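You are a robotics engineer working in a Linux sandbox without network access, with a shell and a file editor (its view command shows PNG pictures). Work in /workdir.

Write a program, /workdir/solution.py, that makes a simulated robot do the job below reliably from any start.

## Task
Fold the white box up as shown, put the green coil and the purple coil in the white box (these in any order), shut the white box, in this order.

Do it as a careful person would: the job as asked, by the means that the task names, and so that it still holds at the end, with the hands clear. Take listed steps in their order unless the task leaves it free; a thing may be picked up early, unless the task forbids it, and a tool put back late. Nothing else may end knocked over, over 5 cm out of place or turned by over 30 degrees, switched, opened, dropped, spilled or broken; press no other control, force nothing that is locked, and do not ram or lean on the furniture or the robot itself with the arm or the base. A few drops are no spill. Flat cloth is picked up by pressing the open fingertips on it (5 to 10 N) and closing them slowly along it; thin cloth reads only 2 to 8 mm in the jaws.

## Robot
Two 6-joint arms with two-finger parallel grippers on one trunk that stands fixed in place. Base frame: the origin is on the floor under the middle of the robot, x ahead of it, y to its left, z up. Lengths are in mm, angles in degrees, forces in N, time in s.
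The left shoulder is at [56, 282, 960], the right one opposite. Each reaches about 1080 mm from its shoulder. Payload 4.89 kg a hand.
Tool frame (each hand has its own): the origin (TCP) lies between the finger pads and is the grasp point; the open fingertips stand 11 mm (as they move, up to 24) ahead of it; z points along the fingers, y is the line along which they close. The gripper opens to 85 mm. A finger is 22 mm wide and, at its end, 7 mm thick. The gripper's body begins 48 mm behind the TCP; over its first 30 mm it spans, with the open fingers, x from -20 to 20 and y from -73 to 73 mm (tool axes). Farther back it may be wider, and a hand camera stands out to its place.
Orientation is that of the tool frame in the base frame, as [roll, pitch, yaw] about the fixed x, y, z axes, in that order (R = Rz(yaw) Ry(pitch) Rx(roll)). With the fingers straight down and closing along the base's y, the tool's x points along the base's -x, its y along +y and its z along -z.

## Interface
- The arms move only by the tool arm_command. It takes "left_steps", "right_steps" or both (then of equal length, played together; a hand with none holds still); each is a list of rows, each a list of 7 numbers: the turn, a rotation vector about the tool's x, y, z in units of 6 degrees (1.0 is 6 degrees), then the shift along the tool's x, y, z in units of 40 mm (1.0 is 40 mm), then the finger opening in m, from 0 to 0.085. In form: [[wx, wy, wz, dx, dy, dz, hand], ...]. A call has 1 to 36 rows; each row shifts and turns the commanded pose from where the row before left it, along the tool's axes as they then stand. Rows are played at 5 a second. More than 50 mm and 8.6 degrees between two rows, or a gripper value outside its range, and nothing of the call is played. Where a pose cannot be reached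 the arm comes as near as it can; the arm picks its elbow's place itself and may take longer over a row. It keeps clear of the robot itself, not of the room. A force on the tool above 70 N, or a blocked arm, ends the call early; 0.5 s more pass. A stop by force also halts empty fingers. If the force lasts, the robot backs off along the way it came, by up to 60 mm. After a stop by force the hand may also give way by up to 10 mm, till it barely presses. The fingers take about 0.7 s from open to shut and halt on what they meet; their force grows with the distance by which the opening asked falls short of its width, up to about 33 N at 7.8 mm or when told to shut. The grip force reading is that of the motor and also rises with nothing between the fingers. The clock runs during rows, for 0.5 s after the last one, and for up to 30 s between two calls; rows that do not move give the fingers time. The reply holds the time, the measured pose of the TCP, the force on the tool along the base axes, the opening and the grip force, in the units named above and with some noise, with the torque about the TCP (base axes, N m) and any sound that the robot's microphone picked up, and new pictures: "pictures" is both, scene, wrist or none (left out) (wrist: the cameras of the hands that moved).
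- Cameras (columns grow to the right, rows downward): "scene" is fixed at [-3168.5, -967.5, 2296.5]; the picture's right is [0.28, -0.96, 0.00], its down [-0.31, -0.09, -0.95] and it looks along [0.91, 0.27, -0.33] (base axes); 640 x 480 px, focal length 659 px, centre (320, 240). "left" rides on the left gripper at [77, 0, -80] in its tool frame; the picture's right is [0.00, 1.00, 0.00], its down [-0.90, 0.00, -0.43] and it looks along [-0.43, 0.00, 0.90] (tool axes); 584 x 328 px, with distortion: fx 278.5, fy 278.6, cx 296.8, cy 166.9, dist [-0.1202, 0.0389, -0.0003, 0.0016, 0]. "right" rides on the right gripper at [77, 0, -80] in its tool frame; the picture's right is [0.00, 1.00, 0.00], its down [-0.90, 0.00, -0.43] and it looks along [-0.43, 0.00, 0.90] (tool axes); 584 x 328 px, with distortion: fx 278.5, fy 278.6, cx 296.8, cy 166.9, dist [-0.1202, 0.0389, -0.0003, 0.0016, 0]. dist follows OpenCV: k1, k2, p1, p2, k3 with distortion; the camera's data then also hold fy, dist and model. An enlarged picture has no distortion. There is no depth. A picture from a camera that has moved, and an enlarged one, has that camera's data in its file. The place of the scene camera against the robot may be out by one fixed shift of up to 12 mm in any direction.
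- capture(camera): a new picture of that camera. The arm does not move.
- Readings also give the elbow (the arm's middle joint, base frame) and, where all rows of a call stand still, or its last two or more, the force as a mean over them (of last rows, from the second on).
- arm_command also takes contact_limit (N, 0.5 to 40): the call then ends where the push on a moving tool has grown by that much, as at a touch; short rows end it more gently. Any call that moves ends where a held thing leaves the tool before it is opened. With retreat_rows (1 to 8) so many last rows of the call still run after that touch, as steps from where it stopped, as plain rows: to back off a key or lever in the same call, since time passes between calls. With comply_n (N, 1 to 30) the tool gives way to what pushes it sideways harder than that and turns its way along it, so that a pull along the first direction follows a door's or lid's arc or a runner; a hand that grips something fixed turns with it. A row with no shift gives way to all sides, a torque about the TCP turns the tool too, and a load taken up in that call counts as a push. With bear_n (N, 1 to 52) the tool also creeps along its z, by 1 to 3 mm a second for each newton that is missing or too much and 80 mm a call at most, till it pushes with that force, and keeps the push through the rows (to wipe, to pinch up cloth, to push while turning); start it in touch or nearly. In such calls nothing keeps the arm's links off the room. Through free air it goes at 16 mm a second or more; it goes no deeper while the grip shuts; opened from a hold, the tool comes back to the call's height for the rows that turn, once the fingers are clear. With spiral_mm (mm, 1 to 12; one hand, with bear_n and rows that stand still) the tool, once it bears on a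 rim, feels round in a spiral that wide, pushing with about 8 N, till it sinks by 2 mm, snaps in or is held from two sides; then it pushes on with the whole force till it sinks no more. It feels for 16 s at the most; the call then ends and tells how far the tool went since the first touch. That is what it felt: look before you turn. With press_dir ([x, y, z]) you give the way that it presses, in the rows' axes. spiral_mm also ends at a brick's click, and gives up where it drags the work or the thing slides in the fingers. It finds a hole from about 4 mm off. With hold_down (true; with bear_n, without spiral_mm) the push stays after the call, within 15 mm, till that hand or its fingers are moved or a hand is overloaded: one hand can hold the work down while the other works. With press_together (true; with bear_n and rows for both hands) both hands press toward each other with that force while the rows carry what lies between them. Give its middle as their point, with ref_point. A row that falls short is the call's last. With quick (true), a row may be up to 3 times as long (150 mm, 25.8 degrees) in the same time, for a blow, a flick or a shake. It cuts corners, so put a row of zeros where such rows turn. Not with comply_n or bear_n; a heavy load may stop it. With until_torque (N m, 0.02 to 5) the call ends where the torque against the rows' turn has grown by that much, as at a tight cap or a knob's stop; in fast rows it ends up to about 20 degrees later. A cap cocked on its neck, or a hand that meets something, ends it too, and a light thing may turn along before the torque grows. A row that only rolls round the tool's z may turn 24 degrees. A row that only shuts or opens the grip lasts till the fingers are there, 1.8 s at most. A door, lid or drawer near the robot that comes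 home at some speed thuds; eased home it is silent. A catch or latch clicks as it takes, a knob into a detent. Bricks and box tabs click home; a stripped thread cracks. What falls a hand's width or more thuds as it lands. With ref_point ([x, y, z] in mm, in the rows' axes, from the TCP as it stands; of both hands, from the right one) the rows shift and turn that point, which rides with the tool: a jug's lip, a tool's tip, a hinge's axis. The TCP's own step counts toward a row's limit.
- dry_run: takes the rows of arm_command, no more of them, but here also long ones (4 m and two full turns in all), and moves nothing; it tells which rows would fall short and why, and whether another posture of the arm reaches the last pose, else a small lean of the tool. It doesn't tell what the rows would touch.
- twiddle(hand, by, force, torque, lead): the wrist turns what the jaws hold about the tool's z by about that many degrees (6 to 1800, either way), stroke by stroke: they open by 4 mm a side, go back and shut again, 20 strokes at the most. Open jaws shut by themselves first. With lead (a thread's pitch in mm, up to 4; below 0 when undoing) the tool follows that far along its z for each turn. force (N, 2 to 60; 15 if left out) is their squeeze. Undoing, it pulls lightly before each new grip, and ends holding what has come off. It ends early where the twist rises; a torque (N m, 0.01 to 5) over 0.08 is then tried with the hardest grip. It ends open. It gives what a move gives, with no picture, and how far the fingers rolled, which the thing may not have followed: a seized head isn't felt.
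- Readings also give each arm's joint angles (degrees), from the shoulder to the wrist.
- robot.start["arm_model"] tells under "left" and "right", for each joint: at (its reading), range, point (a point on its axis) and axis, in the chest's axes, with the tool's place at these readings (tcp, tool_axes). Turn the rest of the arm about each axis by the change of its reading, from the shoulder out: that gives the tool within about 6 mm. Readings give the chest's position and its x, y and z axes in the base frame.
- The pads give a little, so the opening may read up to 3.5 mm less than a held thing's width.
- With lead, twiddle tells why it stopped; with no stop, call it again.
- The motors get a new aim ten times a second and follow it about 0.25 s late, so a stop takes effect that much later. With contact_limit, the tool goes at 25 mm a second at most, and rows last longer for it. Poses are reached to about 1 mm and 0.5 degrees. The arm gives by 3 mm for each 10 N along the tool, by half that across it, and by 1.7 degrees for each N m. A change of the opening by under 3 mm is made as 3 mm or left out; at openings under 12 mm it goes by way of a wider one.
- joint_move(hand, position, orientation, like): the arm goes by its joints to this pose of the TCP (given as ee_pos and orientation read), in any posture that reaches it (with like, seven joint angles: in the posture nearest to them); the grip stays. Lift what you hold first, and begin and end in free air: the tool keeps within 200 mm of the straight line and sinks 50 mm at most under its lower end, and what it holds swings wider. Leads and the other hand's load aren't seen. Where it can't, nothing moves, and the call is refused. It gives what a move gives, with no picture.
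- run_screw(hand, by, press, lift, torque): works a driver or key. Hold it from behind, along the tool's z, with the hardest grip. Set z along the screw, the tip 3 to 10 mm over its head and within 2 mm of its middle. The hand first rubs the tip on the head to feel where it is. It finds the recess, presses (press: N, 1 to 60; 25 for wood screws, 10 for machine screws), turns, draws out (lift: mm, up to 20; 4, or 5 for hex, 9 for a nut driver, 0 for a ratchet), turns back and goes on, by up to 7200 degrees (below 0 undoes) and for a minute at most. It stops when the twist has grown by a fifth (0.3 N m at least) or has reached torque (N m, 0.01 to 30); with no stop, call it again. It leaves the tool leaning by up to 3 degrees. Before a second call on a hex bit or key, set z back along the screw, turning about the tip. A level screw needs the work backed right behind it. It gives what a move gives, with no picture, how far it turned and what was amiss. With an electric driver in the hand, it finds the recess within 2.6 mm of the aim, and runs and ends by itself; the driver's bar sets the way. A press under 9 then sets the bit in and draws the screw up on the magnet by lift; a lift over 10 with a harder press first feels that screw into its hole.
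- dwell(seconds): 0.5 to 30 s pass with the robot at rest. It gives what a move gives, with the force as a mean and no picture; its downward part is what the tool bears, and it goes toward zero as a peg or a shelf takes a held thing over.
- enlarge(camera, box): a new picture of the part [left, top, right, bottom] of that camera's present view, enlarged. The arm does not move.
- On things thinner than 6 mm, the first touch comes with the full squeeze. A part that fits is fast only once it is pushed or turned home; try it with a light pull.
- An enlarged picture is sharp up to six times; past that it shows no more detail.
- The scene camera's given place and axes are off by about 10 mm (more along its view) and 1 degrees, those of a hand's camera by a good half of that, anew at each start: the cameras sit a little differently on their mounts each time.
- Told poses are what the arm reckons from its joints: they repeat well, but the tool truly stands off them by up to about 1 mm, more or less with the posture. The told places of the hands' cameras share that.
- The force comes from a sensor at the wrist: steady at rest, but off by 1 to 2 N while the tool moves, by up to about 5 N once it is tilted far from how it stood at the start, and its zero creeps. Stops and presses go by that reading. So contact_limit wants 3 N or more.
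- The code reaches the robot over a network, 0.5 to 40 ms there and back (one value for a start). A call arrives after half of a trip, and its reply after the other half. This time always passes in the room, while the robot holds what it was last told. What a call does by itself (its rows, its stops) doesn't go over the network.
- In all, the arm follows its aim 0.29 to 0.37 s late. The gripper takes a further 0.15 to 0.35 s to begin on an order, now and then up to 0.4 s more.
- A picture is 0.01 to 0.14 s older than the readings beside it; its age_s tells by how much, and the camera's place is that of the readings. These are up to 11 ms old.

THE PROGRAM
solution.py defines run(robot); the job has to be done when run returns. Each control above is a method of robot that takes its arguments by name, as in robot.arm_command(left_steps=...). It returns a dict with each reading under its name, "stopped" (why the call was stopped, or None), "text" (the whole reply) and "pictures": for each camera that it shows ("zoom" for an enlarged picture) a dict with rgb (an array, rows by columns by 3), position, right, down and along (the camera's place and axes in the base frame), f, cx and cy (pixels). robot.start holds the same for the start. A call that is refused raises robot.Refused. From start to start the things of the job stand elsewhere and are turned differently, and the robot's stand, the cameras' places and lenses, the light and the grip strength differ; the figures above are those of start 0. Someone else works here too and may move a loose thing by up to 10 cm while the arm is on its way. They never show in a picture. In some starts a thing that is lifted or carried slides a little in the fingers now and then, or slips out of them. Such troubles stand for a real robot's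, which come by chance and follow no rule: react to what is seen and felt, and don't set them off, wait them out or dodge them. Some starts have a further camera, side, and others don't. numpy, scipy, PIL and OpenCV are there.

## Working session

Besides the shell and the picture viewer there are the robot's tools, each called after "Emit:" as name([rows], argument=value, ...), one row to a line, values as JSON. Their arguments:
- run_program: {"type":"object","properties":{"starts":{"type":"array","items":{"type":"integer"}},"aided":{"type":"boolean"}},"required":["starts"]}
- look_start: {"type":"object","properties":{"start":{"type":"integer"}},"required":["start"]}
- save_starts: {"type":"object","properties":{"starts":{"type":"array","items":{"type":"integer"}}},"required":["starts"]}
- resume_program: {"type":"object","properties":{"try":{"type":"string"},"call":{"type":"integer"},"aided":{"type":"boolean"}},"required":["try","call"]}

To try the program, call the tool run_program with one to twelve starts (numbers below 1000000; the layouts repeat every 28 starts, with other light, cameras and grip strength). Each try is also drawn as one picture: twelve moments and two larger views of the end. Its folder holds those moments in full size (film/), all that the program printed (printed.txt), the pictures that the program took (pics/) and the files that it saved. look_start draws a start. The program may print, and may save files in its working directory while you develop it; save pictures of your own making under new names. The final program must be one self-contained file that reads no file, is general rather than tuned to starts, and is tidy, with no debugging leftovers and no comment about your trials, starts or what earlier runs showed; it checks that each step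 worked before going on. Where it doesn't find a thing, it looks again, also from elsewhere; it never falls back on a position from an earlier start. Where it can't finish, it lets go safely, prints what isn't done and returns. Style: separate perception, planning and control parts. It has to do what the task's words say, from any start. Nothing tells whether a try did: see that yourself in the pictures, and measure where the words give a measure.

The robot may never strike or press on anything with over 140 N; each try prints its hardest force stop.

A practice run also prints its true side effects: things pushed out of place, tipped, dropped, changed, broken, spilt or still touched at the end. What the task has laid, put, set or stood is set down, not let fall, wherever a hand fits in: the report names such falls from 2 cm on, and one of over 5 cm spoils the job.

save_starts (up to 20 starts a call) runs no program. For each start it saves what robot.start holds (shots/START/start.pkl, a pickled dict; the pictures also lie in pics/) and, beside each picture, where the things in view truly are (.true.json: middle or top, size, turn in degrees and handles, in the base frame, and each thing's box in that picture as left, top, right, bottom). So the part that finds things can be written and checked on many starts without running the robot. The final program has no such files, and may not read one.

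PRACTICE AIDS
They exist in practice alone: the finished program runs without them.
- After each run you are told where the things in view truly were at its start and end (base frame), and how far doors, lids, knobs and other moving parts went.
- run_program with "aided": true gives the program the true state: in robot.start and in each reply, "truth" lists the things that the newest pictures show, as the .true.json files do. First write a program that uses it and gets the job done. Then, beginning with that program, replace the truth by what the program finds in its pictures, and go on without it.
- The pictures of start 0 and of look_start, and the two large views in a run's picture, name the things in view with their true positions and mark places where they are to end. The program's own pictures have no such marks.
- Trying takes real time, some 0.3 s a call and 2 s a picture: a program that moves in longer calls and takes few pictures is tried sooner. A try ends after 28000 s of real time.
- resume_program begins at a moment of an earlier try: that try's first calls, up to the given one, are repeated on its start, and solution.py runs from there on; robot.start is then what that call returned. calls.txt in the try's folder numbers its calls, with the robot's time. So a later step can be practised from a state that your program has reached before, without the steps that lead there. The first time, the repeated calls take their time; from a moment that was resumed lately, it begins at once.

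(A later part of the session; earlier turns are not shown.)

```bash
cd /workdir; grep -vE "^(park|look|study|survey)" runs/051_start2/log.txt | cut -c1-150 | head -75
```

```text
== STEP 0 find the box and the coils call 0
  MOUNT [2.6,0.8,-2.4,-0.7,-0.0,-0.2] [-0.2,0.6,6.0,-0.9,-0.1,-0.3]
  SEE [804.3,107.2,740.2] y-1.9 err [0.3,0.2,0.2] 0.1 sup1.00 
  COIL green [718.1,-217.5,740.2] err [1.1,-0.5,-11.8]
  COIL purple [911.3,-163.4,740.2] err [1.3,0.6,-11.8]
  EDGE [588.0,0.0]
== STEP 1 slide the blank into reach call 26
drag:699 #27 t=54 L p[805.7,112.5,859.9] e[1.3,0.3,-0.3] F[-0.1,0.6,0.3] o85.0 | oF[0.5,-0.4,-0.2]  
drag:699 #28 t=59 L p[805.8,113.0,760.1] e[1.4,0.8,-0.1] F[0.0,0.7,0.6] o85.0 | oF[0.4,-0.2,-0.2]  
drag:700 #29 t=61 L p[806.0,112.7,754.6] e[1.6,0.5,-5.6] F[-3.6,1.3,11.9] o85.0 | oF[0.3,-0.1,-0.2]  
drag:702 #30 t=66 L p[681.6,106.2,751.8] e[3.6,1.2,-2.8] F[4.4,1.8,12.2] o85.0 | oF[0.3,0.0,0.0]  
drag:703 #32 t=69 L p[681.3,106.3,860.0] e[-0.3,0.1,-0.2] F[0.1,0.7,-0.4] o85.0 | oF[0.1,-0.3,-0.4]  
  SEE [681.1,99.8,740.2] y-2.8 err [-0.9,-0.2,-0.8] 0.2 sup1.00 
drag:699 #36 t=74 L p[681.9,104.9,859.9] e[0.6,0.1,-0.3] F[0.3,1.1,0.1] o85.0 | oF[0.0,-0.4,-0.3]  
drag:699 #37 t=79 L p[682.3,104.6,760.7] e[1.0,-0.2,0.5] F[0.2,0.8,0.3] o85.0 | oF[0.3,-0.1,0.1]  
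drag:700 #38 t=81 L p[682.6,105.1,754.5] e[1.3,0.3,-5.7] F[-3.0,1.0,12.0] o85.0 | oF[0.3,-0.2,-0.1]  
drag:702 #39 t=82 L p[680.2,105.1,754.3] e[2.2,0.1,-0.2] F[5.2,0.8,13.1] o85.0 | oF[0.4,-0.3,-0.1]  
drag:703 #40 t=84 L p[677.9,105.1,853.6] e[-2.3,0.0,-6.6] F[0.4,1.1,-0.1] o85.0 | oF[0.0,-0.3,-0.4]  
drag:703 #41 t=85 L p[677.8,104.9,860.3] e[-0.1,-0.2,0.1] F[0.2,0.9,-0.1] o85.0 | oF[-0.1,-0.4,-0.4]  
  SEE [680.1,100.5,740.2] y-2.6 err [0.1,0.5,-0.8] 0.4 sup1.00 
drag:699 #45 t=90 L p[680.3,105.8,860.1] e[-0.0,0.3,-0.1] F[0.0,0.8,0.4] o85.0 | oF[0.1,-0.2,-0.1]  
drag:699 #46 t=95 L p[680.6,105.8,760.5] e[0.3,0.3,0.3] F[-0.1,0.8,0.5] o85.0 | oF[0.5,-0.2,0.0]  
drag:700 #47 t=97 L p[680.7,105.7,754.4] e[0.4,0.2,-5.8] F[-3.2,2.0,12.0] o85.0 | oF[0.2,-0.3,-0.1]  
drag:702 #48 t=98 L p[679.8,104.9,754.4] e[1.8,-0.1,0.0] F[3.3,1.6,11.7] o85.0 | oF[0.2,-0.4,-0.3]  
drag:703 #49 t=100 L p[678.5,105.4,854.0] e[-1.3,0.5,-6.2] F[0.4,0.5,0.0] o85.0 | oF[0.4,-0.2,-0.2]  
drag:703 #50 t=101 L p[678.3,105.2,860.2] e[-0.2,-0.2,0.0] F[0.5,0.7,0.0] o85.0 | oF[0.3,-0.5,-0.5]  
  SEE [679.6,100.2,740.2] y-2.6 err [-0.4,0.2,-0.8] 0.4 sup1.00 
drag:699 #54 t=106 L p[679.6,104.8,860.7] e[-0.2,-0.4,0.5] F[0.5,0.5,0.5] o85.0 | oF[0.1,-0.3,0.3]  
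drag:699 #55 t=111 L p[679.8,105.0,760.3] e[-0.0,-0.2,0.1] F[0.2,0.6,0.3] o85.0 | oF[0.3,-0.2,0.3]  
drag:700 #56 t=113 L p[679.9,104.7,754.6] e[0.1,-0.5,-5.6] F[-1.2,1.7,11.7] o85.0 | oF[0.1,-0.3,0.0]  
drag:702 #57 t=114 L p[679.5,104.8,754.5] e[1.5,-0.2,-0.1] F[0.9,1.1,13.8] o85.0 | oF[-0.1,-0.4,-0.3]  
drag:703 #58 t=116 L p[677.7,105.4,852.9] e[-1.8,0.6,-7.3] F[0.3,0.6,0.3] o85.0 | oF[0.2,-0.4,0.1]  
drag:703 #59 t=117 L p[677.5,105.4,860.8] e[-0.2,0.0,0.6] F[0.3,0.6,-0.2] o85.0 | oF[0.1,-0.3,0.1]  
  SEE [679.3,100.0,740.2] y-2.6 err [-0.7,0.0,-0.8] 0.4 sup1.00 
drag:699 #63 t=122 L p[680.0,105.1,859.6] e[0.4,0.1,-0.6] F[0.5,0.6,0.3] o85.0 | oF[0.3,-0.4,-0.1]  
drag:699 #64 t=127 L p[680.3,105.4,760.3] e[0.7,0.4,0.1] F[0.4,0.4,0.3] o85.0 | oF[0.1,-0.4,0.2]  
drag:700 #65 t=129 L p[680.4,105.2,754.4] e[0.8,0.2,-5.8] F[-0.8,1.6,11.8] o85.0 | oF[0.4,-0.5,-0.0]  
drag:702 #66 t=130 L p[679.8,105.2,754.4] e[1.8,0.2,0.0] F[3.4,0.7,14.1] o85.0 | oF[0.6,-0.4,0.1]  
drag:703 #67 t=132 L p[677.7,105.7,853.8] e[-2.1,0.5,-6.4] F[0.4,0.7,0.0] o85.0 | oF[0.0,-0.5,0.0]  
drag:703 #68 t=133 L p[677.8,105.5,860.4] e[0.1,-0.2,0.2] F[0.3,0.7,-0.5] o85.0 | oF[0.3,-0.8,0.2]  
  SEE [678.9,100.2,740.2] y-2.6 err [-0.1,0.2,-0.8] 0.4 sup1.00 
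drag:699 #72 t=138 L p[679.0,105.1,859.3] e[-0.1,-0.1,-0.9] F[0.4,0.6,0.3] o85.0 | oF[0.0,-0.4,0.0]  
drag:699 #73 t=143 L p[679.2,105.0,759.9] e[0.1,-0.2,-0.3] F[0.4,0.7,0.3] o85.0 | oF[0.1,-0.3,0.0]  
drag:700 #74 t=145 L p[679.1,104.9,754.3] e[-0.0,-0.3,-5.9] F[-2.9,1.9,12.0] o85.0 | oF[0.2,-0.4,-0.1]  
drag:702 #75 t=146 L p[679.2,104.9,754.2] e[1.2,-0.1,-0.1] F[2.8,0.9,12.0] o85.0 | oF[0.0,-0.5,0.0]  
drag:703 #76 t=148 L p[678.3,105.2,854.2] e[-0.9,0.3,-6.0] F[0.2,0.5,-0.2] o85.0 | oF[0.2,-0.2,0.0]  
drag:703 #77 t=149 L p[678.3,105.0,860.4] e[0.0,-0.2,0.2] F[0.3,0.9,-0.2] o85.0 | oF[0.3,-0.2,-0.1]  
  SEE [678.4,100.1,740.2] y-2.5 err [-0.6,0.1,-0.8] 0.5 sup1.00 
drag:699 #81 t=154 L p[678.1,105.6,860.3] e[-0.5,0.5,0.1] F[0.1,0.5,0.3] o85.0 | oF[0.3,-0.4,0.2]  
drag:699 #82 t=159 L p[678.2,105.6,760.2] e[-0.4,0.5,0.0] F[0.4,0.5,0.2] o85.0 | oF[0.5,-0.2,0.2]  
drag:700 #83 t=161 L p[678.3,105.4,754.4] e[-0.3,0.3,-5.8] F[-3.1,1.8,12.1] o85.0 | oF[0.3,-0.1,0.2]  
drag:702 #84 t=162 L p[679.5,105.3,754.4] e[1.5,0.3,0.0] F[0.0,1.3,11.9] o85.0 | oF[0.5,-0.2,0.2]  
drag:703 #85 t=164 L p[678.4,105.5,853.5] e[-1.1,0.2,-6.7] F[0.1,0.3,-0.5] o85.0 | oF[0.0,-0.1,0.2]  
drag:703 #86 t=165 L p[678.5,105.4,860.7] e[0.1,-0.1,0.5] F[0.2,0.4,-0.3] o85.0 | oF[0.3,0.2,0.4]  
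  SEE [678.5,100.2,740.2] y-2.5 err [-0.5,0.2,-0.8] 0.5 sup1.00 
drag:699 #90 t=170 L p[678.9,105.5,860.0] e[0.1,0.3,-0.2] F[0.5,0.6,0.3] o85.0 | oF[0.5,0.0,-0.2]  
drag:699 #91 t=175 L p[679.6,105.2,760.5] e[0.8,0.0,0.3] F[0.3,0.5,0.1] o85.0 | oF[0.4,-0.2,0.1]  
drag:700 #92 t=177 L p[679.6,105.1,754.5] e[0.8,-0.1,-5.7] F[-1.8,1.5,12.2] o85.0 | oF[0.2,-0.2,0.1]  
drag:702 #93 t=178 L p[679.1,105.0,754.5] e[1.1,0.0,0.0] F[1.5,0.7,13.9] o85.0 | oF[0.3,-0.3,0.3]  
drag:703 #94 t=180 L p[678.2,105.1,853.3] e[-0.9,0.1,-6.9] F[0.3,0.4,0.1] o85.0 | oF[0.1,-0.5,-0.1]  
drag:703 #95 t=181 L p[678.5,105.2,860.2] e[0.3,0.1,0.0] F[0.1,0.8,0.0] o85.0 | oF[-0.1,-0.4,-0.3]  
  SEE [678.6,100.2,740.2] y-2.5 err [-0.4,0.2,-0.8] 0.5 sup1.00 
  PRINT Trying again: the box does not slide into place.
withdraw:677 #99 t=186 R p[501.1,-339.6,998.8] e[0.0,0.0,0.0] F[0.1,-0.3,0.2] o85.0 | oF[-0.2,0.4,0.2]  
withdraw:677 #100 t=187 L p[693.4,139.7,985.2] e[0.0,0.0,0.0] F[-0.2,0.3,0.2] o85.0 | oF[0.2,-0.3,0.2]  
  SEE [678.5,100.3,740.2] y-2.5 err [-0.5,0.3,-0.8] 0.5 sup1.00 
drag:699 #104 t=196 L p[678.8,105.6,859.9] e[0.1,0.3,-0.3] F[0.5,0.2,0.4] o85.0 | oF[0.1,-0.7,0.0]  
drag:699 #105 t=201 L p[678.6,106.1,759.6] e[-0.1,0.8,-0.6] F[0.6,0.5,0.5] o85.0 | oF[-0.2,-0.7,0.2]  
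drag:700 #106 t=203 L p[678.7,105.8,754.3] e[0.0,0.5,-5.9] F[-3.2,1.7,12.1] o85.0 | oF[-0.1,-0.4,0.1]  
drag:702 #107 t=204 L p[679.8,105.1,754.1] e[1.8,0.1,-0.2] F[1.3,2.5,13.7] o85.0 | oF[-0.1,-0.3,0.3]  
drag:703 #108 t=206 L p[678.3,105.3,854.0] e[-1.5,0.2,-6.2] F[0.3,0.2,0.0] o85.0 | oF[0.0,-0.3,0.3]  
drag:703 #109 t=207 L p[678.6,105.3,860.5] e[0.3,0.0,0.3] F[0.2,0.4,-0.1] o85.0 | oF[0.2,-0.4,0.4]  
  SEE [678.6,100.0,740.2] y-2.5 err [-0.4,0.0,-0.8] 0.5 sup1.00 
drag:699 #113 t=212 L p[678.8,104.4,859.7] e[-0.1,-0.6,-0.5] F[0.3,0.5,0.4] o85.0 | oF[-0.3,0.0,0.0]  
drag:699 #114 t=217 L p[679.2,104.3,760.7] e[0.3,-0.7,0.5] F[0.2,0.0,0.5] o85.0 | oF[0.1,-0.3,0.3]  
```

```bash
cd /workdir && grep -E "^(==|  [A-Z]|   )" runs/051_start2/log.txt | cut -c1-190 | tail -n +22
```

```text
  MOUNT [2.1,1.6,-2.5,-0.6,-0.0,-0.3] [-0.7,1.1,5.8,-0.8,0.0,-0.3]
  SEE [678.6,99.9,740.3] y-2.5 err [-0.4,-0.1,-0.7] 0.5 sup0.99 
  COIL green [717.5,-217.4,740.3] err [0.5,-0.4,-11.7]
  COIL purple [910.2,-163.9,740.3] err [0.2,0.1,-11.7]
== STEP 2 fold the far side call 163
  SEE [678.7,100.0,740.3] y-2.5 err [-0.3,-0.0,0.3] 0.5 sup1.00 
  SEE [678.9,100.8,740.3] y-2.0 err [-0.1,0.8,0.3] -0.0 sup0.89 rs88/87
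== STEP 3 fold the near side call 182
  SEE [679.2,100.6,740.3] y-2.0 err [0.2,0.6,0.3] -0.0 sup0.92 rs88/87
  SEE [683.5,100.8,740.3] y-3.0 err [-0.5,0.8,0.3] -0.0 sup0.80 ls89/88 rs87/87
== STEP 4 fold the back ears call 203
  SEE [683.2,100.8,740.3] y-3.1 err [-0.8,0.8,0.3] -0.1 sup0.77 ls89/88 rs88/87
  SEE [684.2,100.9,740.3] y-3.3 err [-0.8,-0.1,0.3] -0.3 sup0.84 ls84/83 rs83/82 lbe70/84 rbe82/83
== STEP 5 fold the front ears call 223
  SEE [685.1,100.3,740.3] y-3.5 err [0.1,0.3,0.3] 0.5 sup0.83 ls83/83 rs83/82 lbe71/84 rbe82/83
  SEE [686.3,100.1,740.3] y-4.0 err [-0.7,0.1,0.3] 0.0 sup0.91 ls83/82 rs82/81 lfe91/85 rfe84/83 lbe80/84 rbe82/83
== STEP 6 raise the front wall call 245
  LOOK raise_front 687,101,741 y-4 t0 ls82 rs81 lfe85 rfe83 lbe84 rbe83 iw14
  SEE [687.1,101.1,740.3] y-4.1 err [0.1,0.1,0.3] -0.1 sup0.95 ls83/82 rs82/81 lfe87/85 rfe84/83 lbe83/84 rbe82/83 fw1/0 iw12/?
  PRINT Trying again: the front wall does not stay up.
  SEE [686.9,101.5,740.3] y-4.1 err [-0.1,0.5,-0.7] -0.1 sup0.96 ls83/82 rs82/81 lfe85/85 rfe84/83 lbe83/84 rbe82/83 fw0/0 iw14/14
  SEE [687.4,100.9,740.3] y-4.3 err [-0.6,-0.1,0.3] -0.3 sup0.90 ls83/82 rs82/81 lfe86/85 rfe84/83 lbe84/84 rbe82/83 fw0/0 iw13/14
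  LOOK raise_front 689,102,741 y-5 t0 ls82 rs81 lfe85 rfe83 lbe84 rbe83 fw47 wt6 iw18
  SEE [688.8,102.1,740.3] y-4.7 err [-0.2,0.1,0.3] 0.3 sup0.94 ls82/82 rs82/81 lfe84/85 rfe83/83 lbe87/84 rbe82/83 fw47/47 iw25/18
== STEP 7 roll and lock the front wall call 285
  LOOK hold_back_ears 689,102,741 y-5 t0 ls92 rs92 lfe88 rfe88 lbe84 rbe83 fw46 wt6
  LOOK roll_front 690,102,741 y-5 t0 ls92 rs92 lfe90 rfe90 lbe84 rbe83 fw90 wt68 iw105
  LOOK bear_on_top 689,100,742 y-5 t0 ls92 rs90 lfe90 rfe90 lbe83 rbe81 fw89 wt72 iw101
  LOOK bear_on_top 691,100,742 y-5 t0 ls91 rs90 lfe90 rfe90 lbe83 rbe81 fw90 wt71 iw107
   !! gap 19 miss 0 wall 309 lock_front:863
   !! gap 18 miss 0 wall 308 bear_on_top:853
   !! gap 18 miss 0 wall 307 bear_on_top:853
   !! gap 18 miss 0 wall 307 bear_on_top:853
   !! gap 17 miss 0 wall 306 bear_on_top:853
   !! gap 17 miss 0 wall 305 bear_on_top:853
  LOOK bear_on_top 692,98,742 y-5 t0 ls89 rs89 lfe90 rfe90 lbe83 rbe81 fw89 wt74 iw98
   !! gap 17 miss 0 wall 0 lock_front:865
   !! gap 17 miss 0 wall 0 lock_front:866
   !! gap 17 miss 0 wall 305 bear_on_top:853
   !! gap 14 miss 0 wall 304 bear_on_top:853
   !! gap 13 miss 0 wall 303 bear_on_top:853
   !! gap 12 miss 0 wall 303 bear_on_top:853
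  LOOK bear_on_top 693,98,742 y-5 t0 ls88 rs89 lfe90 rfe90 lbe83 rbe81 fw89 wt75 iw96
   !! gap 18 miss 0 wall 0 lock_front:868
   !! gap 18 miss 0 wall 0 lock_front:872
  LOOK bear_on_top 693,99,742 y-5 t0 ls88 rs89 lfe90 rfe90 lbe83 rbe81 fw89 wt72 iw100
  LOOK bear_on_top 694,98,742 y-5 t0 ls88 rs89 lfe90 rfe90 lbe83 rbe81 fw89 wt72 iw102
  PRINT Trying again: the tabs did not click home.
  SEE [689.7,97.2,740.3] y-3.9 err [0.7,0.2,-0.7] 0.1 sup0.73 ls88/88 rs89/87 lfe80/86 rfe36/85 lbe36/83 rbe81/81 fw81/51 iw26/66
  LOOK hold_back_ears 690,97,741 y-4 t0 ls92 rs92 lfe89 rfe89 lbe83 rbe82 fw50 iw66
  LOOK roll_front 690,91,741 y-5 t0 ls92 rs92 lfe89 rfe89 lbe79 rbe77 fw64 wt33 iw88
  LOOK bear_on_top 670,82,741 y-15 t0 ls92 rs92 lfe89 rfe89 lbe71 rbe65 fw65 wt30 iw91
   !! gap 19 miss 0 wall 301 bear_on_top:853
  PRINT Trying again: the left hand keeps being stopped.
   poor fit 0.35
   poor fit 0.68
  SEE [672.1,61.2,740.3] y-13.0 err [0.1,0.2,-0.7] -0.0 sup0.83 ls89/88 rs89/88 lfe81/86 rfe41/85 lbe14/71 rbe65/65 fw67/51 iw47/66
  SEE [681.1,84.5,740.3] y-11.2 err [-0.9,0.5,-0.7] -0.2 sup0.81 ls93/88 rs87/87 lfe83/86 rfe41/85 lbe14/70 rbe64/65 fw65/48 iw45/65
  SEE [679.7,91.1,740.3] y-9.5 err [-2.3,0.1,-0.7] -0.5 sup0.77 ls92/88 rs85/88 lfe81/85 rfe41/84 lbe12/70 rbe64/65 fw62/43 iw48/65
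  SEE [679.8,93.2,740.3] y-9.1 err [-3.2,1.2,-0.7] -0.1 sup0.77 ls92/88 rs85/88 lfe78/85 rfe39/84 lbe3/70 rbe64/65 fw60/43 iw51/65
  SEE [680.0,94.1,740.3] y-9.0 err [-2.0,1.1,-0.7] 0.0 sup0.75 ls92/88 rs85/87 lfe74/85 rfe38/84 lbe-9/70 rbe64/65 fw58/43 iw54/65
  SEE [679.7,95.7,740.3] y-8.7 err [-2.3,0.7,-0.7] -0.7 sup0.74 ls92/88 rs85/87 lfe71/85 rfe38/84 lbe-10/70 rbe64/65 fw49/43 iw67/65
  SEE [679.9,96.3,740.3] y-8.6 err [-2.1,0.3,-0.7] -0.6 sup0.74 ls92/88 rs86/87 lfe67/85 rfe38/84 lbe-10/70 rbe64/65 fw49/43 iw68/65
  SEE [679.7,96.5,740.3] y-8.6 err [-2.3,0.5,-0.7] -0.6 sup0.75 ls92/88 rs86/87 lfe64/85 rfe38/84 lbe-8/70 rbe64/65 fw49/43 iw68/65
  SEE [679.3,97.2,740.3] y-8.7 err [-2.7,1.2,-0.7] -0.7 sup0.72 ls92/88 rs85/87 lfe62/85 rfe33/84 lbe-5/70 rbe65/65 fw48/43 iw68/65
  PRINT Trying again: the box does not slide into place.
  SEE [679.4,97.0,740.3] y-8.7 err [-2.6,1.0,-0.7] -0.7 sup0.78 ls110/88 rs85/87 lfe45/85 rfe45/84 lbe115/70 rbe64/65 fw50/43 iw97/65
  SEE [680.6,97.2,740.3] y-8.5 err [-1.4,1.2,-0.7] -0.5 sup0.77 ls106/88 rs86/87 lfe45/85 rfe45/84 lbe115/70 rbe65/65 fw48/43 iw94/65
  SEE [680.6,96.9,740.3] y-8.4 err [-1.4,0.9,-0.7] -0.4 sup0.86 ls93/88 rs86/87 lfe45/85 rfe45/84 lbe115/70 rbe64/65 fw48/43 iw69/65
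  SEE [679.2,97.7,740.3] y-8.6 err [-2.8,0.7,-0.7] -0.6 sup0.80 ls92/88 rs85/87 lfe42/85 rfe45/84 lbe117/70 rbe65/65 fw48/43 iw68/65
  SEE [679.0,97.5,740.3] y-8.6 err [-3.0,0.5,-0.7] -0.6 sup0.79 ls92/88 rs85/87 lfe40/85 rfe45/84 lbe119/70 rbe64/65 fw49/43 iw67/65
  SEE [679.0,97.6,740.3] y-8.6 err [-3.0,0.6,-0.7] -0.6 sup0.80 ls92/88 rs85/87 lfe39/85 rfe45/84 lbe119/70 rbe64/65 fw49/43 iw67/65
  SEE [678.7,97.7,740.3] y-8.6 err [-3.3,0.7,-0.7] -0.6 sup0.80 ls92/88 rs85/87 lfe38/85 rfe45/84 lbe122/70 rbe64/65 fw49/43 iw68/65
  SEE [678.8,97.8,740.3] y-8.6 err [-3.2,0.8,-0.7] -0.6 sup0.81 ls92/88 rs85/87 lfe38/85 rfe45/84 lbe120/70 rbe65/65 fw49/43 iw68/65
  SEE [679.1,97.9,740.3] y-8.6 err [-2.9,0.9,-0.7] -0.6 sup0.82 ls92/88 rs85/87 lfe36/85 rfe45/84 lbe123/70 rbe65/65 fw49/43 iw68/65
  PRINT Stopped: the box does not slide into place. Not done: roll and lock the front wall; fold the lid's flap; fold the far wing; fold the near wing; raise the lid; put the coils in the bo
```

```bash
cd /workdir && awk '/== STEP 6/,/PRINT Trying again: the tabs/' runs/051_start2/log.txt | grep -vE "^(park|look|withdraw|   !!)" | sed -E 's/ls[0-9/]+ rs[0-9/]+ lfe[0-9/]+ rfe[0-9/]+ lbe[0-9/]+ rbe[0-9/]+//' | cut -c1-150 | head -72
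```

```text
== STEP 6 raise the front wall call 245
lift_edge:711 #246 t=520 R p[671.4,-101.0,859.4] e[-0.9,0.1,-0.9] F[0.4,-0.3,0.2] o0.0 | oF[-3.8,-0.5,34.7]  
lift_edge:711 #247 t=525 R p[671.2,-100.8,770.2] e[-1.1,0.3,-0.6] F[0.3,-0.6,0.0] o0.0 | oF[-3.7,-0.4,34.9]  
lift_edge:713 #248 t=526 R p[671.6,-100.6,764.0] e[0.0,0.0,0.0] F[-0.3,0.2,1.8] o0.0 | oF[-3.4,-0.4,34.8] row 6 (right hand): F changed by as much as 
lift_edge:717 #249 t=528 R p[672.5,-93.4,764.0] e[0.0,0.0,0.0] F[-0.9,-0.8,0.6] o0.0 | oF[-3.2,-0.4,34.8] row 7 (right hand): F changed by as much as 
lift_edge:724 #250 t=530 R p[672.6,-92.9,764.2] e[-0.2,-4.5,0.5] F[-2.2,-12.3,2.6] o0.0 | oF[-2.2,0.7,34.2]  
lift_edge:727 #251 t=533 R p[673.6,-76.6,801.9] e[-0.4,-4.4,4.0] F[-1.8,-14.9,10.8] o0.0 | oF[-1.0,2.1,33.4]  
raise_front:816 #252 t=538 R p[681.5,49.4,841.5] e[-1.3,0.2,0.0] F[0.1,-0.2,0.3] o0.0 | oF[-1.5,1.7,34.0]  
raise_front:817 #253 t=541 R p[673.6,-79.0,806.1] e[-0.2,0.5,0.4] F[0.0,0.4,-0.2] o0.0 | oF[-1.5,1.9,34.0]  
  LOOK raise_front 687,101,741 y-4 t0  iw14
  SEE [687.1,101.1,740.3] y-4.1 err [0.1,0.1,0.3] -0.1 sup0.95  fw1/0 iw12/?
  PRINT Trying again: the front wall does not stay up.
  SEE [686.9,101.5,740.3] y-4.1 err [-0.1,0.5,-0.7] -0.1 sup0.96  fw0/0 iw14/14
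hold_down:692 #266 t=576 L p[690.8,135.3,860.0] e[1.5,0.9,-0.3] F[0.1,0.6,-1.4] o0.0 | oF[0.3,-0.3,0.3]  
hold_down:692 #267 t=578 L p[689.4,134.5,861.1] e[0.1,0.1,0.8] F[0.4,0.4,-1.5] o0.0 | oF[-0.1,-0.1,0.0]  
hold_down:692 #268 t=582 L p[689.3,133.5,776.0] e[0.0,-0.9,0.9] F[0.4,0.3,-1.2] o0.0 | oF[0.1,-0.3,0.6]  
hold_down:693 #269 t=584 L p[689.5,133.8,769.1] e[0.2,-0.6,-6.0] F[-6.8,0.3,24.6] o0.0 | oF[-0.1,-0.0,0.0]  
  SEE [687.4,100.9,740.3] y-4.3 err [-0.6,-0.1,0.3] -0.3 sup0.90  fw0/0 iw13/14
lift_edge:711 #272 t=594 R p[673.3,-100.7,861.5] e[0.9,-0.5,1.2] F[0.2,-0.1,0.2] o0.0 | oF[-7.0,-0.8,36.3]  
lift_edge:711 #273 t=595 R p[671.7,-99.8,860.1] e[-0.7,0.4,-0.2] F[0.1,-0.1,0.2] o0.0 | oF[-6.7,-1.3,36.0]  
lift_edge:711 #274 t=600 R p[671.6,-99.8,770.7] e[-0.8,0.4,-0.1] F[0.1,-0.3,-0.1] o0.0 | oF[-6.0,-1.3,35.7]  
lift_edge:713 #275 t=602 R p[672.0,-100.0,764.0] e[0.0,0.0,0.0] F[-0.9,0.5,1.9] o0.0 | oF[-5.7,-1.5,35.9] row 7 (right hand): F changed by as much as 
lift_edge:717 #276 t=603 R p[672.9,-94.4,764.1] e[0.0,0.0,0.0] F[-0.1,0.0,1.4] o0.0 | oF[-5.6,-1.0,36.2] row 5 (right hand): F changed by as much as w
lift_edge:724 #277 t=605 R p[672.6,-91.2,764.0] e[-0.7,-2.0,0.2] F[-0.4,-4.6,1.3] o0.0 | oF[-5.3,-1.1,35.7]  
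lift_edge:724 #278 t=606 R p[672.8,-90.7,764.1] e[-0.7,-4.9,0.6] F[-1.6,-12.4,2.4] o0.0 | oF[-4.9,-0.5,35.5]  
lift_edge:727 #279 t=609 R p[674.2,-71.9,797.7] e[-0.5,-2.1,0.3] F[0.6,-5.3,1.8] o0.0 | oF[-4.5,0.0,35.2]  
raise_front:816 #280 t=614 R p[683.3,49.7,842.3] e[-0.3,-0.3,0.8] F[0.3,-3.7,2.3] o0.0 | oF[-4.0,-0.3,35.4]  
raise_front:817 #281 t=617 R p[673.6,-79.3,806.5] e[-0.4,-0.7,0.8] F[0.0,-0.3,0.2] o0.0 | oF[-3.8,0.0,35.7]  
  LOOK raise_front 689,102,741 y-5 t0  fw47 wt6 iw18
  SEE [688.8,102.1,740.3] y-4.7 err [-0.2,0.1,0.3] 0.3 sup0.94  fw47/47 iw25/18
== STEP 7 roll and lock the front wall call 285
hold_back_ears:822 #287 t=629 L p[690.0,133.0,845.2] e[-1.4,-1.4,-15.1] F[-0.1,-0.1,-1.7] o0.0 | oF[0.0,0.4,0.0]  
hold_back_ears:822 #288 t=630 L p[690.3,132.9,859.7] e[0.3,-0.1,-0.6] F[0.0,0.1,-1.5] o0.0 | oF[-0.4,0.2,0.0]  
hold_back_ears:822 #289 t=632 L p[695.0,177.6,860.4] e[0.0,-0.2,0.1] F[-0.1,0.3,-0.2] o85.0 | oF[-0.4,0.2,0.1]  
hold_back_ears:822 #290 t=635 L p[695.0,177.9,815.9] e[0.0,0.1,0.6] F[0.2,0.4,0.1] o85.0 | oF[0.1,0.1,-0.1]  
hold_back_ears:823 #291 t=637 L p[695.5,177.9,802.9] e[0.5,0.1,-12.4] F[-0.0,0.6,3.1] o85.0 | oF[0.0,0.2,0.0]  
hold_back_ears:824 #292 t=641 L p[695.3,177.8,802.6] e[-0.2,-0.1,-0.3] F[-3.0,1.5,20.1] o78.4 | oF[0.1,0.2,-0.0]  
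  LOOK hold_back_ears 689,102,741 y-5 t0  fw46 wt6
roll_front:840 #294 t=644 R p[670.4,-130.3,860.5] e[0.5,-0.9,0.2] F[-0.8,-1.6,-0.2] o50.4 | oF[-2.8,1.0,20.4]  
roll_front:840 #295 t=646 R p[671.0,-130.5,822.2] e[1.1,-1.1,0.3] F[-0.9,-1.4,0.0] o50.4 | oF[-2.9,1.1,20.7]  
roll_front:841 #296 t=652 R p[685.2,31.7,803.9] e[2.1,-1.1,1.7] F[-0.8,-3.8,2.6] o50.8 | oF[-2.2,1.2,20.3]  
roll_front:844 #298 t=656 R p[684.8,31.3,791.0] e[1.8,-0.2,2.1] F[2.7,1.1,4.4] o38.4 | oF[-2.0,0.7,20.8]  
roll_front:844 #300 t=659 R p[683.6,30.9,788.9] e[0.6,0.2,1.1] F[1.5,2.0,3.0] o27.1 | oF[-2.0,0.5,21.0]  
roll_front:844 #302 t=662 R p[683.0,30.4,787.5] e[0.1,0.3,0.9] F[-1.0,1.0,3.2] o18.4 | oF[-1.8,0.3,20.7]  
roll_front:844 #303 t=664 R p[683.1,29.6,786.6] e[0.2,0.1,0.6] F[0.5,1.5,1.6] o12.9 | oF[-1.9,-0.1,20.7]  
  LOOK roll_front 690,102,741 y-5 t0  fw90 wt68 iw105
lock_front:859 #305 t=668 R p[636.4,32.9,788.1] e[0.2,-0.1,-1.0] F[1.2,5.1,1.6] o12.9 | oF[-2.1,-0.9,20.6]  
lock_front:860 #307 t=669 L p[696.0,177.0,860.6] e[0.1,0.1,0.3] F[-0.1,0.8,-0.8] o74.1 | oF[-0.6,2.5,1.3]  
lock_front:863 #308 t=671 L p[705.6,31.3,840.5] e[0.5,-0.2,0.2] F[0.1,0.5,-0.3] o0.0 | oF[-0.7,2.5,1.2]  
lock_front:863 #309 t=672 L p[705.3,31.3,828.6] e[0.2,-0.2,-0.2] F[0.0,0.6,0.1] o0.0 | oF[-0.8,2.5,1.7]  
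bear_on_top:853 #310 t=674 L p[705.4,31.3,822.3] e[0.3,-0.2,-0.5] F[-0.0,0.9,-0.2] o0.0 | oF[-0.8,2.4,1.4]  
bear_on_top:853 #311 t=675 L p[705.5,31.5,821.2] e[0.4,-0.0,4.4] F[-2.2,2.3,9.0] o0.0 | oF[-0.3,2.2,0.5]  
bear_on_top:853 #312 t=677 L p[705.7,31.7,820.6] e[0.6,0.2,9.8] F[-4.9,3.9,19.3] o0.0 | oF[0.2,1.4,-0.2]  
bear_on_top:853 #313 t=678 L p[705.8,31.7,820.4] e[0.7,0.2,15.6] F[-8.1,5.4,31.6] o0.0 | oF[0.8,1.1,-0.4]  
bear_on_top:853 #314 t=680 L p[705.8,31.7,820.4] e[0.7,0.2,17.1] F[-8.8,5.7,34.1] o0.0 | oF[0.9,0.9,-0.2]  
  LOOK bear_on_top 689,100,742 y-5 t0  fw89 wt72 iw101
lock_front:865 #316 t=682 R p[636.2,31.5,788.2] e[-0.4,-1.1,0.1] F[0.6,-1.1,1.4] o9.9 | oF[-8.6,6.4,34.6]  
lock_front:866 #317 t=685 R p[636.5,31.3,787.8] e[-0.1,-1.3,-0.3] F[-0.9,2.0,1.7] o14.0 | oF[-7.7,5.7,34.3]  
bear_on_top:853 #318 t=687 L p[706.5,31.4,820.4] e[1.4,-0.1,23.1] F[-8.8,6.4,45.0] o0.0 | oF[-0.7,2.3,1.4]  
bear_on_top:853 #319 t=688 L p[706.7,31.4,820.2] e[1.6,-0.1,28.9] F[-10.0,6.1,56.2] o0.0 | oF[-0.4,2.3,1.6]  
bear_on_top:853 #320 t=690 L p[706.9,31.0,820.2] e[1.8,-0.5,32.2] F[-11.3,6.7,62.3] o0.0 | oF[-0.2,2.2,1.7]  
  LOOK bear_on_top 691,100,742 y-5 t0  fw90 wt71 iw107
lock_front:868 #322 t=692 R p[636.2,30.7,788.6] e[-0.4,-1.9,0.5] F[-0.3,0.9,1.9] o10.3 | oF[-10.9,6.8,62.3]  
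lock_front:869 #323 t=692 L p[707.2,31.0,820.6] e[0.2,-0.1,-19.7] F[-0.2,3.1,24.6] o0.0 | oF[-2.5,-0.3,3.6]  
lock_front:869 #324 t=693 L p[706.1,31.3,827.6] e[-1.1,0.3,-12.7] F[0.1,0.7,-0.6] o0.0 | oF[0.5,2.0,4.9]  
lock_front:872 #325 t=695 R p[636.7,31.7,788.4] e[0.1,-0.9,0.3] F[-0.8,3.1,4.0] o14.0 | oF[0.1,0.6,-0.5]  
lock_front:863 #326 t=696 L p[706.1,31.4,840.2] e[-0.1,0.0,-0.1] F[0.1,0.4,-0.5] o0.0 | oF[-1.0,3.4,4.0]  
lock_front:863 #327 t=697 L p[690.7,33.0,840.2] e[-0.4,0.3,-0.1] F[0.6,0.2,-0.6] o0.0 | oF[-1.1,3.0,3.5]  
lock_front:863 #328 t=698 L p[690.5,33.0,828.8] e[-0.6,0.3,-0.0] F[0.1,0.4,-0.1] o0.0 | oF[-0.9,3.1,3.8]  
bear_on_top:853 #329 t=700 L p[690.4,33.0,822.7] e[-0.7,0.3,-0.1] F[0.1,0.3,-0.1] o0.0 | oF[-1.0,3.1,3.7]  
bear_on_top:853 #330 t=702 L p[690.4,33.0,821.2] e[-0.7,0.3,4.4] F[-2.3,1.8,8.2] o0.0 | oF[-0.4,3.0,3.2]  
bear_on_top:853 #331 t=703 L p[690.5,33.0,820.2] e[-0.6,0.3,9.4] F[-6.0,3.7,19.5] o0.0 | oF[0.1,2.0,1.7]  
```

```bash
cd /workdir && ls && wc -l src/* dev/* && cat mk.sh && cat src/a_geometry.py src/b_control.py
```

```text
__pycache__
dev
last.sh
mk.sh
old
pics
runs
sheet.py
shots
solution.py
src
start0
  178 src/a_geometry.py
  125 src/b_control.py
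  254 src/c_perception.py
   83 src/d_planning.py
  376 src/e_skills.py
  343 src/f_job.py
   40 dev/clear.py
   99 dev/debug.py
    2 dev/e.py
   44 dev/mock.py
    1 dev/model.py
    7 dev/off.py
   14 dev/t1.py
   35 dev/t2.py
   14 dev/t3.py
   23 dev/top.py
 1638 total
#!/bin/bash
# ./mk.sh [run step [last]]
cat src/*.py dev/model.py dev/clear.py dev/debug.py dev/e.py > solution.py
if [ -n "$1" ]; then read i n h < <(grep "^$2 " runs/$1*/states.txt); echo "FIRST[0]=$2; STATE[0]='$h'; LASTSTEP[0]=${3:-99}" >> solution.py; echo "resume $(basename runs/$1*) call $n"; fi
python3 -m py_compile solution.py
"""Fold a mailer box from its flat blank, put two coils in it and shut it.

Parts: geometry (box and hand), control (arm motion), perception (pictures), planning
(where things go), skills (single handgrips) and the job that strings them together.
Lengths are in mm, angles in degrees, forces in N.
"""
import re
from collections import namedtuple

import cv2
import numpy as np
from scipy.optimize import least_squares
from scipy.spatial.transform import Rotation

# ---------------------------------------------------------------- geometry

X, Y, Z = np.eye(3)
Pose = namedtuple("Pose", "p R grip")


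class Failure(Exception):
    """A step that did not work."""


def vec(*values):
    return np.array(values, float)


def unit(v):
    return v / np.linalg.norm(v)


def sin(degrees):
    return np.sin(np.radians(degrees))


def cos(degrees):
    return np.cos(np.radians(degrees))


def turn(axis, degrees):
    return Rotation.from_rotvec(unit(axis) * np.radians(degrees)).as_matrix()


def tool_axes(along, camera_side):
    """Tool axes with the fingers along one direction and the camera toward another."""
    z = unit(along)
    x = unit(camera_side - (camera_side @ z) * z)
    return np.column_stack([x, np.cross(z, x), z])


def leaning(toward, degrees):
    """Direction of the fingers of a hand that leans from the upright toward a side."""
    return -Z * cos(degrees) - unit(toward) * sin(degrees)


def level_distance(a, b):
    return np.linalg.norm((a - b)[:2])


HANDS = ("left", "right")
ARM_BASES = {"left": vec(60, 420, 0), "right": vec(60, -420, 0)}
DOWN = tool_axes(-Z, -X)


def other_hand(hand):
    return HANDS[hand == "left"]


def finger_reach(grip):
    """How far the fingertips stand ahead of the TCP at an opening."""
    return 11 + 57.15 * (np.sqrt(1 - (grip / 114.3 - 0.0924) ** 2) - 0.759)


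def tips_at(point, R, grip=0):
    """The pose that puts the middle between the fingertips on a point."""
    return Pose(point - R[:, 2] * finger_reach(grip), R, grip)


def shifted(pose, by, grip=None):
    return Pose(pose.p + by, pose.R, pose.grip if grip is None else grip)


# A finger's outline seen along the tool's x, as (out from its pad, back from its tip).
FINGER_SIDE = ((0, 0), (6.5, 0), (11, 4), (13, 8.5))
# Outline of the shut fingers in tool axes, from the middle of their tips.
FINGER_HULL = np.array([(sx * x, sy * y, -z) for sx in (1, -1) for sy in (1, -1) for z in range(0, 37, 2)
                        for x, y in ((11, 6.5), (8, np.interp(z, [0, 4, 8.5, 30], [6.5, 11, 13, 13.5])))])


def touching(point, normal, R):
    """The pose in which the shut fingers touch a face at a point, from the side of its normal."""
    hull = FINGER_HULL @ R.T
    depth = hull @ normal
    nearest = hull[depth < depth.min() + 0.2]
    reach = nearest @ R[:, 2]
    return tips_at(point - nearest[reach > reach.max() - 0.1].mean(axis=0), R)


def hand_spheres(pose):
    """Spheres (centre, radius) that cover a hand."""
    tip, half = finger_reach(pose.grip), pose.grip / 2
    local = [(0, 0, -z, 45) for z in range(90, 290, 30)]
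    for side in (1, -1):
        local += [(x, side * (half + 6), tip - z, 10) for x in (-6, 6) for z in range(5, 46, 10)]
        local += [(0, side * y, -z, 20) for y, z in ((half + 12, 30), (half / 2 + 30, 50), (50, 68), (20, 55))]
    local = np.array(local)
    return pose.p + local[:, :3] @ pose.R.T, local[:, 3]


class BoxFrame:
    """The box on the table: origin under the base's middle, v toward the lid, w up."""

    def __init__(self, x, y, z, yaw):
        self.origin, self.yaw = vec(x, y, z), (yaw + 180) % 360 - 180
        self.axes = turn(Z, yaw)
        self.U, self.V = self.axes[:, 0], self.axes[:, 1]

    def way(self, u, v, w=0):
        return self.axes @ vec(u, v, w)

    def at(self, u, v, w=0):
        return self.origin + self.way(u, v, w)

    def local(self, point):
        return (point - self.origin) @ self.axes


def cut_blank():
    """The panels of the blank by name, each hinged on an earlier one, in the box's (u, v)."""
    def both_halves(*half):
        return [*half, *[(-u, v) for u, v in reversed(half)]]

    panels = {
        "base": (None, (0, 0), (0, 1), both_halves((76.5, -76.5), (76.5, 76.5))),
        "front wall": ("base", (0, -76.5), (0, -1), both_halves((77.8, -127.8), (77.8, -76.5))),
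        "wall top": ("front wall", (0, -127.8), (0, -1), both_halves((73.5, -134.6), (73.7, -127.8))),
        "inner wall": ("wall top", (0, -134.6), (0, -1),
                       both_halves((24.5, -182.7), (26.5, -185.5), (57, -185.5), (59, -182.7), (70.7, -182.7),
                                   (73.5, -134.6))),
        "back wall": ("base", (0, 76.5), (0, 1), both_halves((76.5, 76.5), (76.5, 127.7))),
        "lid": ("back wall", (0, 127.7), (0, 1), both_halves((72.7, 127.7), (72.7, 270.5))),
        "flap": ("lid", (0, 270.5), (0, 1), both_halves((67.3, 270.5), (55.5, 312.8))),
    }
    for name, a in (("near", -1), ("far", 1)):
        side = [(76.5, -73.4), (127.4, -73.4), (127.4, 73.4), (76.5, 73.4)]
        panels[f"{name} side"] = ("base", (76.5 * a, 0), (a, 0), [(a * u, v) for u, v in side])
        ear = [(79.4, 73.4), (125.4, 73.4), (125.4, 112.2), (115.5, 131.8), (79.4, 131.8)]
        for end, b in (("front", -1), ("back", 1)):
            panels[f"{name} {end} ear"] = (f"{name} side", (0, 73.2 * b), (0, b), [(a * u, b * v) for u, v in ear])
        wing = [(72, 134), (80, 135.4), (89, 141), (97.7, 150.5), (106.3, 164), (114.8, 181), (114.8, 247), (72, 263.2)]
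        panels[f"{name} wing"] = ("lid", (72 * a, 0), (a, 0), [(a * u, v) for u, v in wing])
    return {name: Panel(parent, vec(*hinge, 1.5), vec(*outward, 0), np.array([(u, v, 1.5) for u, v in corners]))
            for name, (parent, hinge, outward, corners) in panels.items()}


Panel = namedtuple("Panel", "parent hinge outward corners")
PANELS = cut_blank()
BLANK_MIDDLE = 63  # v of the middle of the flat blank
SIGNS = {"near": -1, "far": 1, "front": -1, "back": 1}
COIL_WIDTH, COIL_HEIGHT = 55, 25


def panel_places(box, folds):
    """For each panel the turn and shift that take it from the flat blank to its place in the room."""
    places = {None: (box.axes, box.origin)}
    for name, panel in PANELS.items():
        R, p = places[panel.parent]
        if folds.get(name):
            fold = turn(np.cross(panel.outward, Z), folds[name])
            R, p = R @ fold, p + R @ (panel.hinge - fold @ panel.hinge)
        places[name] = R, p
    return places


def panel_corners(box, folds):
    places = panel_places(box, folds)
    return [panel.corners @ places[name][0].T + places[name][1] for name, panel in PANELS.items()]

# ----------------------------------------------------------------- control

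ROWS_PER_CALL = 36


class Arms:
    """Moves the hands along paths of base-frame poses and keeps the latest readings."""

    def __init__(self, robot):
        self.robot = robot
        self.readings = robot.start
        self.aim = {hand: self.pose(hand) for hand in HANDS}
        self.sounds = ""

    def pose(self, hand):
        R = Rotation.from_euler("xyz", self.readings[hand + "_orientation"], degrees=True).as_matrix()
        return Pose(vec(*self.readings[hand + "_ee_pos"]), R, self.opening(hand))

    def opening(self, hand):
        return float(np.clip(self.readings[hand + "_opening"], 0, 85))

    def force(self, hand):
        return vec(*self.readings.get(hand + "_mean force", self.readings[hand + "_wrist_force"]))

    def resync(self, hand):
        """Takes the measured pose as the commanded one, as it is in free air or after a stop."""
        self.aim[hand] = self.pose(hand)._replace(grip=self.aim[hand].grip)

    def wait(self, seconds):
        self.note(self.robot.dwell(seconds=seconds))

    def note(self, reply):
        self.readings = reply
        self.sounds += " " + str(reply.get("heard") or "")

    @staticmethod
    def subdivide(start, path, step, swing):
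        """The path cut into steps of at most so many mm and degrees."""
        poses = []
        for goal in path:
            rotation = Rotation.from_matrix(start.R.T @ goal.R).as_rotvec()
            size = max(np.linalg.norm(goal.p - start.p) / step, np.degrees(np.linalg.norm(rotation)) / swing)
            count = max(1, int(np.ceil(size - 1e-6)))
            for t in np.arange(1, count + 1) / count:
                poses.append(Pose(start.p + t * (goal.p - start.p),
                                  start.R @ Rotation.from_rotvec(t * rotation).as_matrix(), goal.grip))
            start = goal
        return poses

    @staticmethod
    def rows(start, poses):
        rows = []
        for pose in poses:
            rotation = np.degrees(Rotation.from_matrix(start.R.T @ pose.R).as_rotvec()) / 6
            shift = start.R.T @ (pose.p - start.p) / 40
            rows.append([float(x) for x in (*rotation, *shift, np.clip(pose.grip, 0, 85) / 1000)])
            start = pose
        return rows

    def move(self, hand, *path, step=30, swing=6, settle=0, **options):
        """Follows the path. Returns why it was stopped, or None.

        The robot also stops when it believes that a held thing has left the fingers,
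        which card sliding along them sets off; the rest of the path is then played on.
        """
        poses = self.subdivide(self.aim[hand], path, step, swing)
        poses += [poses[-1]] * settle
        for _ in range(20):
            part = poses[:ROWS_PER_CALL]
            self.note(self.robot.arm_command(**{hand + "_steps": self.rows(self.aim[hand], part)}, **options))
            self.aim[hand] = part[-1]
            stopped, done = self.readings["stopped"], len(part)
            if stopped:
                for each in HANDS:
                    self.resync(each)
                if "held thing" not in stopped:
                    return stopped
                row = re.search(r"row (\d+)", stopped)
                done = min(int(row.group(1)), len(poses) - 1) if row else 0
            poses = self.subdivide(self.aim[hand], poses[done:], 45, 8)
            if not poses:
                return None
        raise Failure(f"the {hand} hand keeps being stopped")

    def go(self, hand, *path, **options):
        """A move that must not be stopped."""
        stopped = self.move(hand, *path, **options)
        if stopped:
            raise Failure(f"the {hand} hand was stopped: {stopped}")

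    def arrive(self, hand, *path, **options):
        """A move through free air whose end is checked and trimmed."""
        self.go(hand, *path, **options)
        goal = path[-1]
        for _ in range(3):
            pose = self.pose(hand)
            error = np.linalg.norm(pose.p - goal.p) + 100 * Rotation.from_matrix(pose.R.T @ goal.R).magnitude()
            if error < 2.5:
                return
            self.resync(hand)
            self.go(hand, goal, settle=2)
        if error > 8:
            raise Failure(f"the {hand} hand cannot reach {np.round(goal.p)}")

    def set_grip(self, hand, grip):
        self.go(hand, self.aim[hand]._replace(grip=grip), settle=3)

    def press(self, hand, newtons, *path, keep=False, **options):
        """Bears down with a force, on the spot or along a path; with keep, the push stays on."""
        aim = self.aim[hand]
        options.setdefault("settle", 0 if path else 7)
        if keep:
            options["hold_down"] = True
        self.go(hand, *(path or [aim]), bear_n=newtons, press_dir=[float(x) for x in aim.R.T @ -Z], **options)
        self.resync(hand)

    def rise(self, hand, height):
        """Lifts the hand straight up till its TCP is at least at a height."""
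        for _ in range(2):
            self.resync(hand)
            missing = height - self.aim[hand].p[2]
            if missing > 5:
                self.go(hand, shifted(self.aim[hand], missing * Z))
        self.resync(hand)
```

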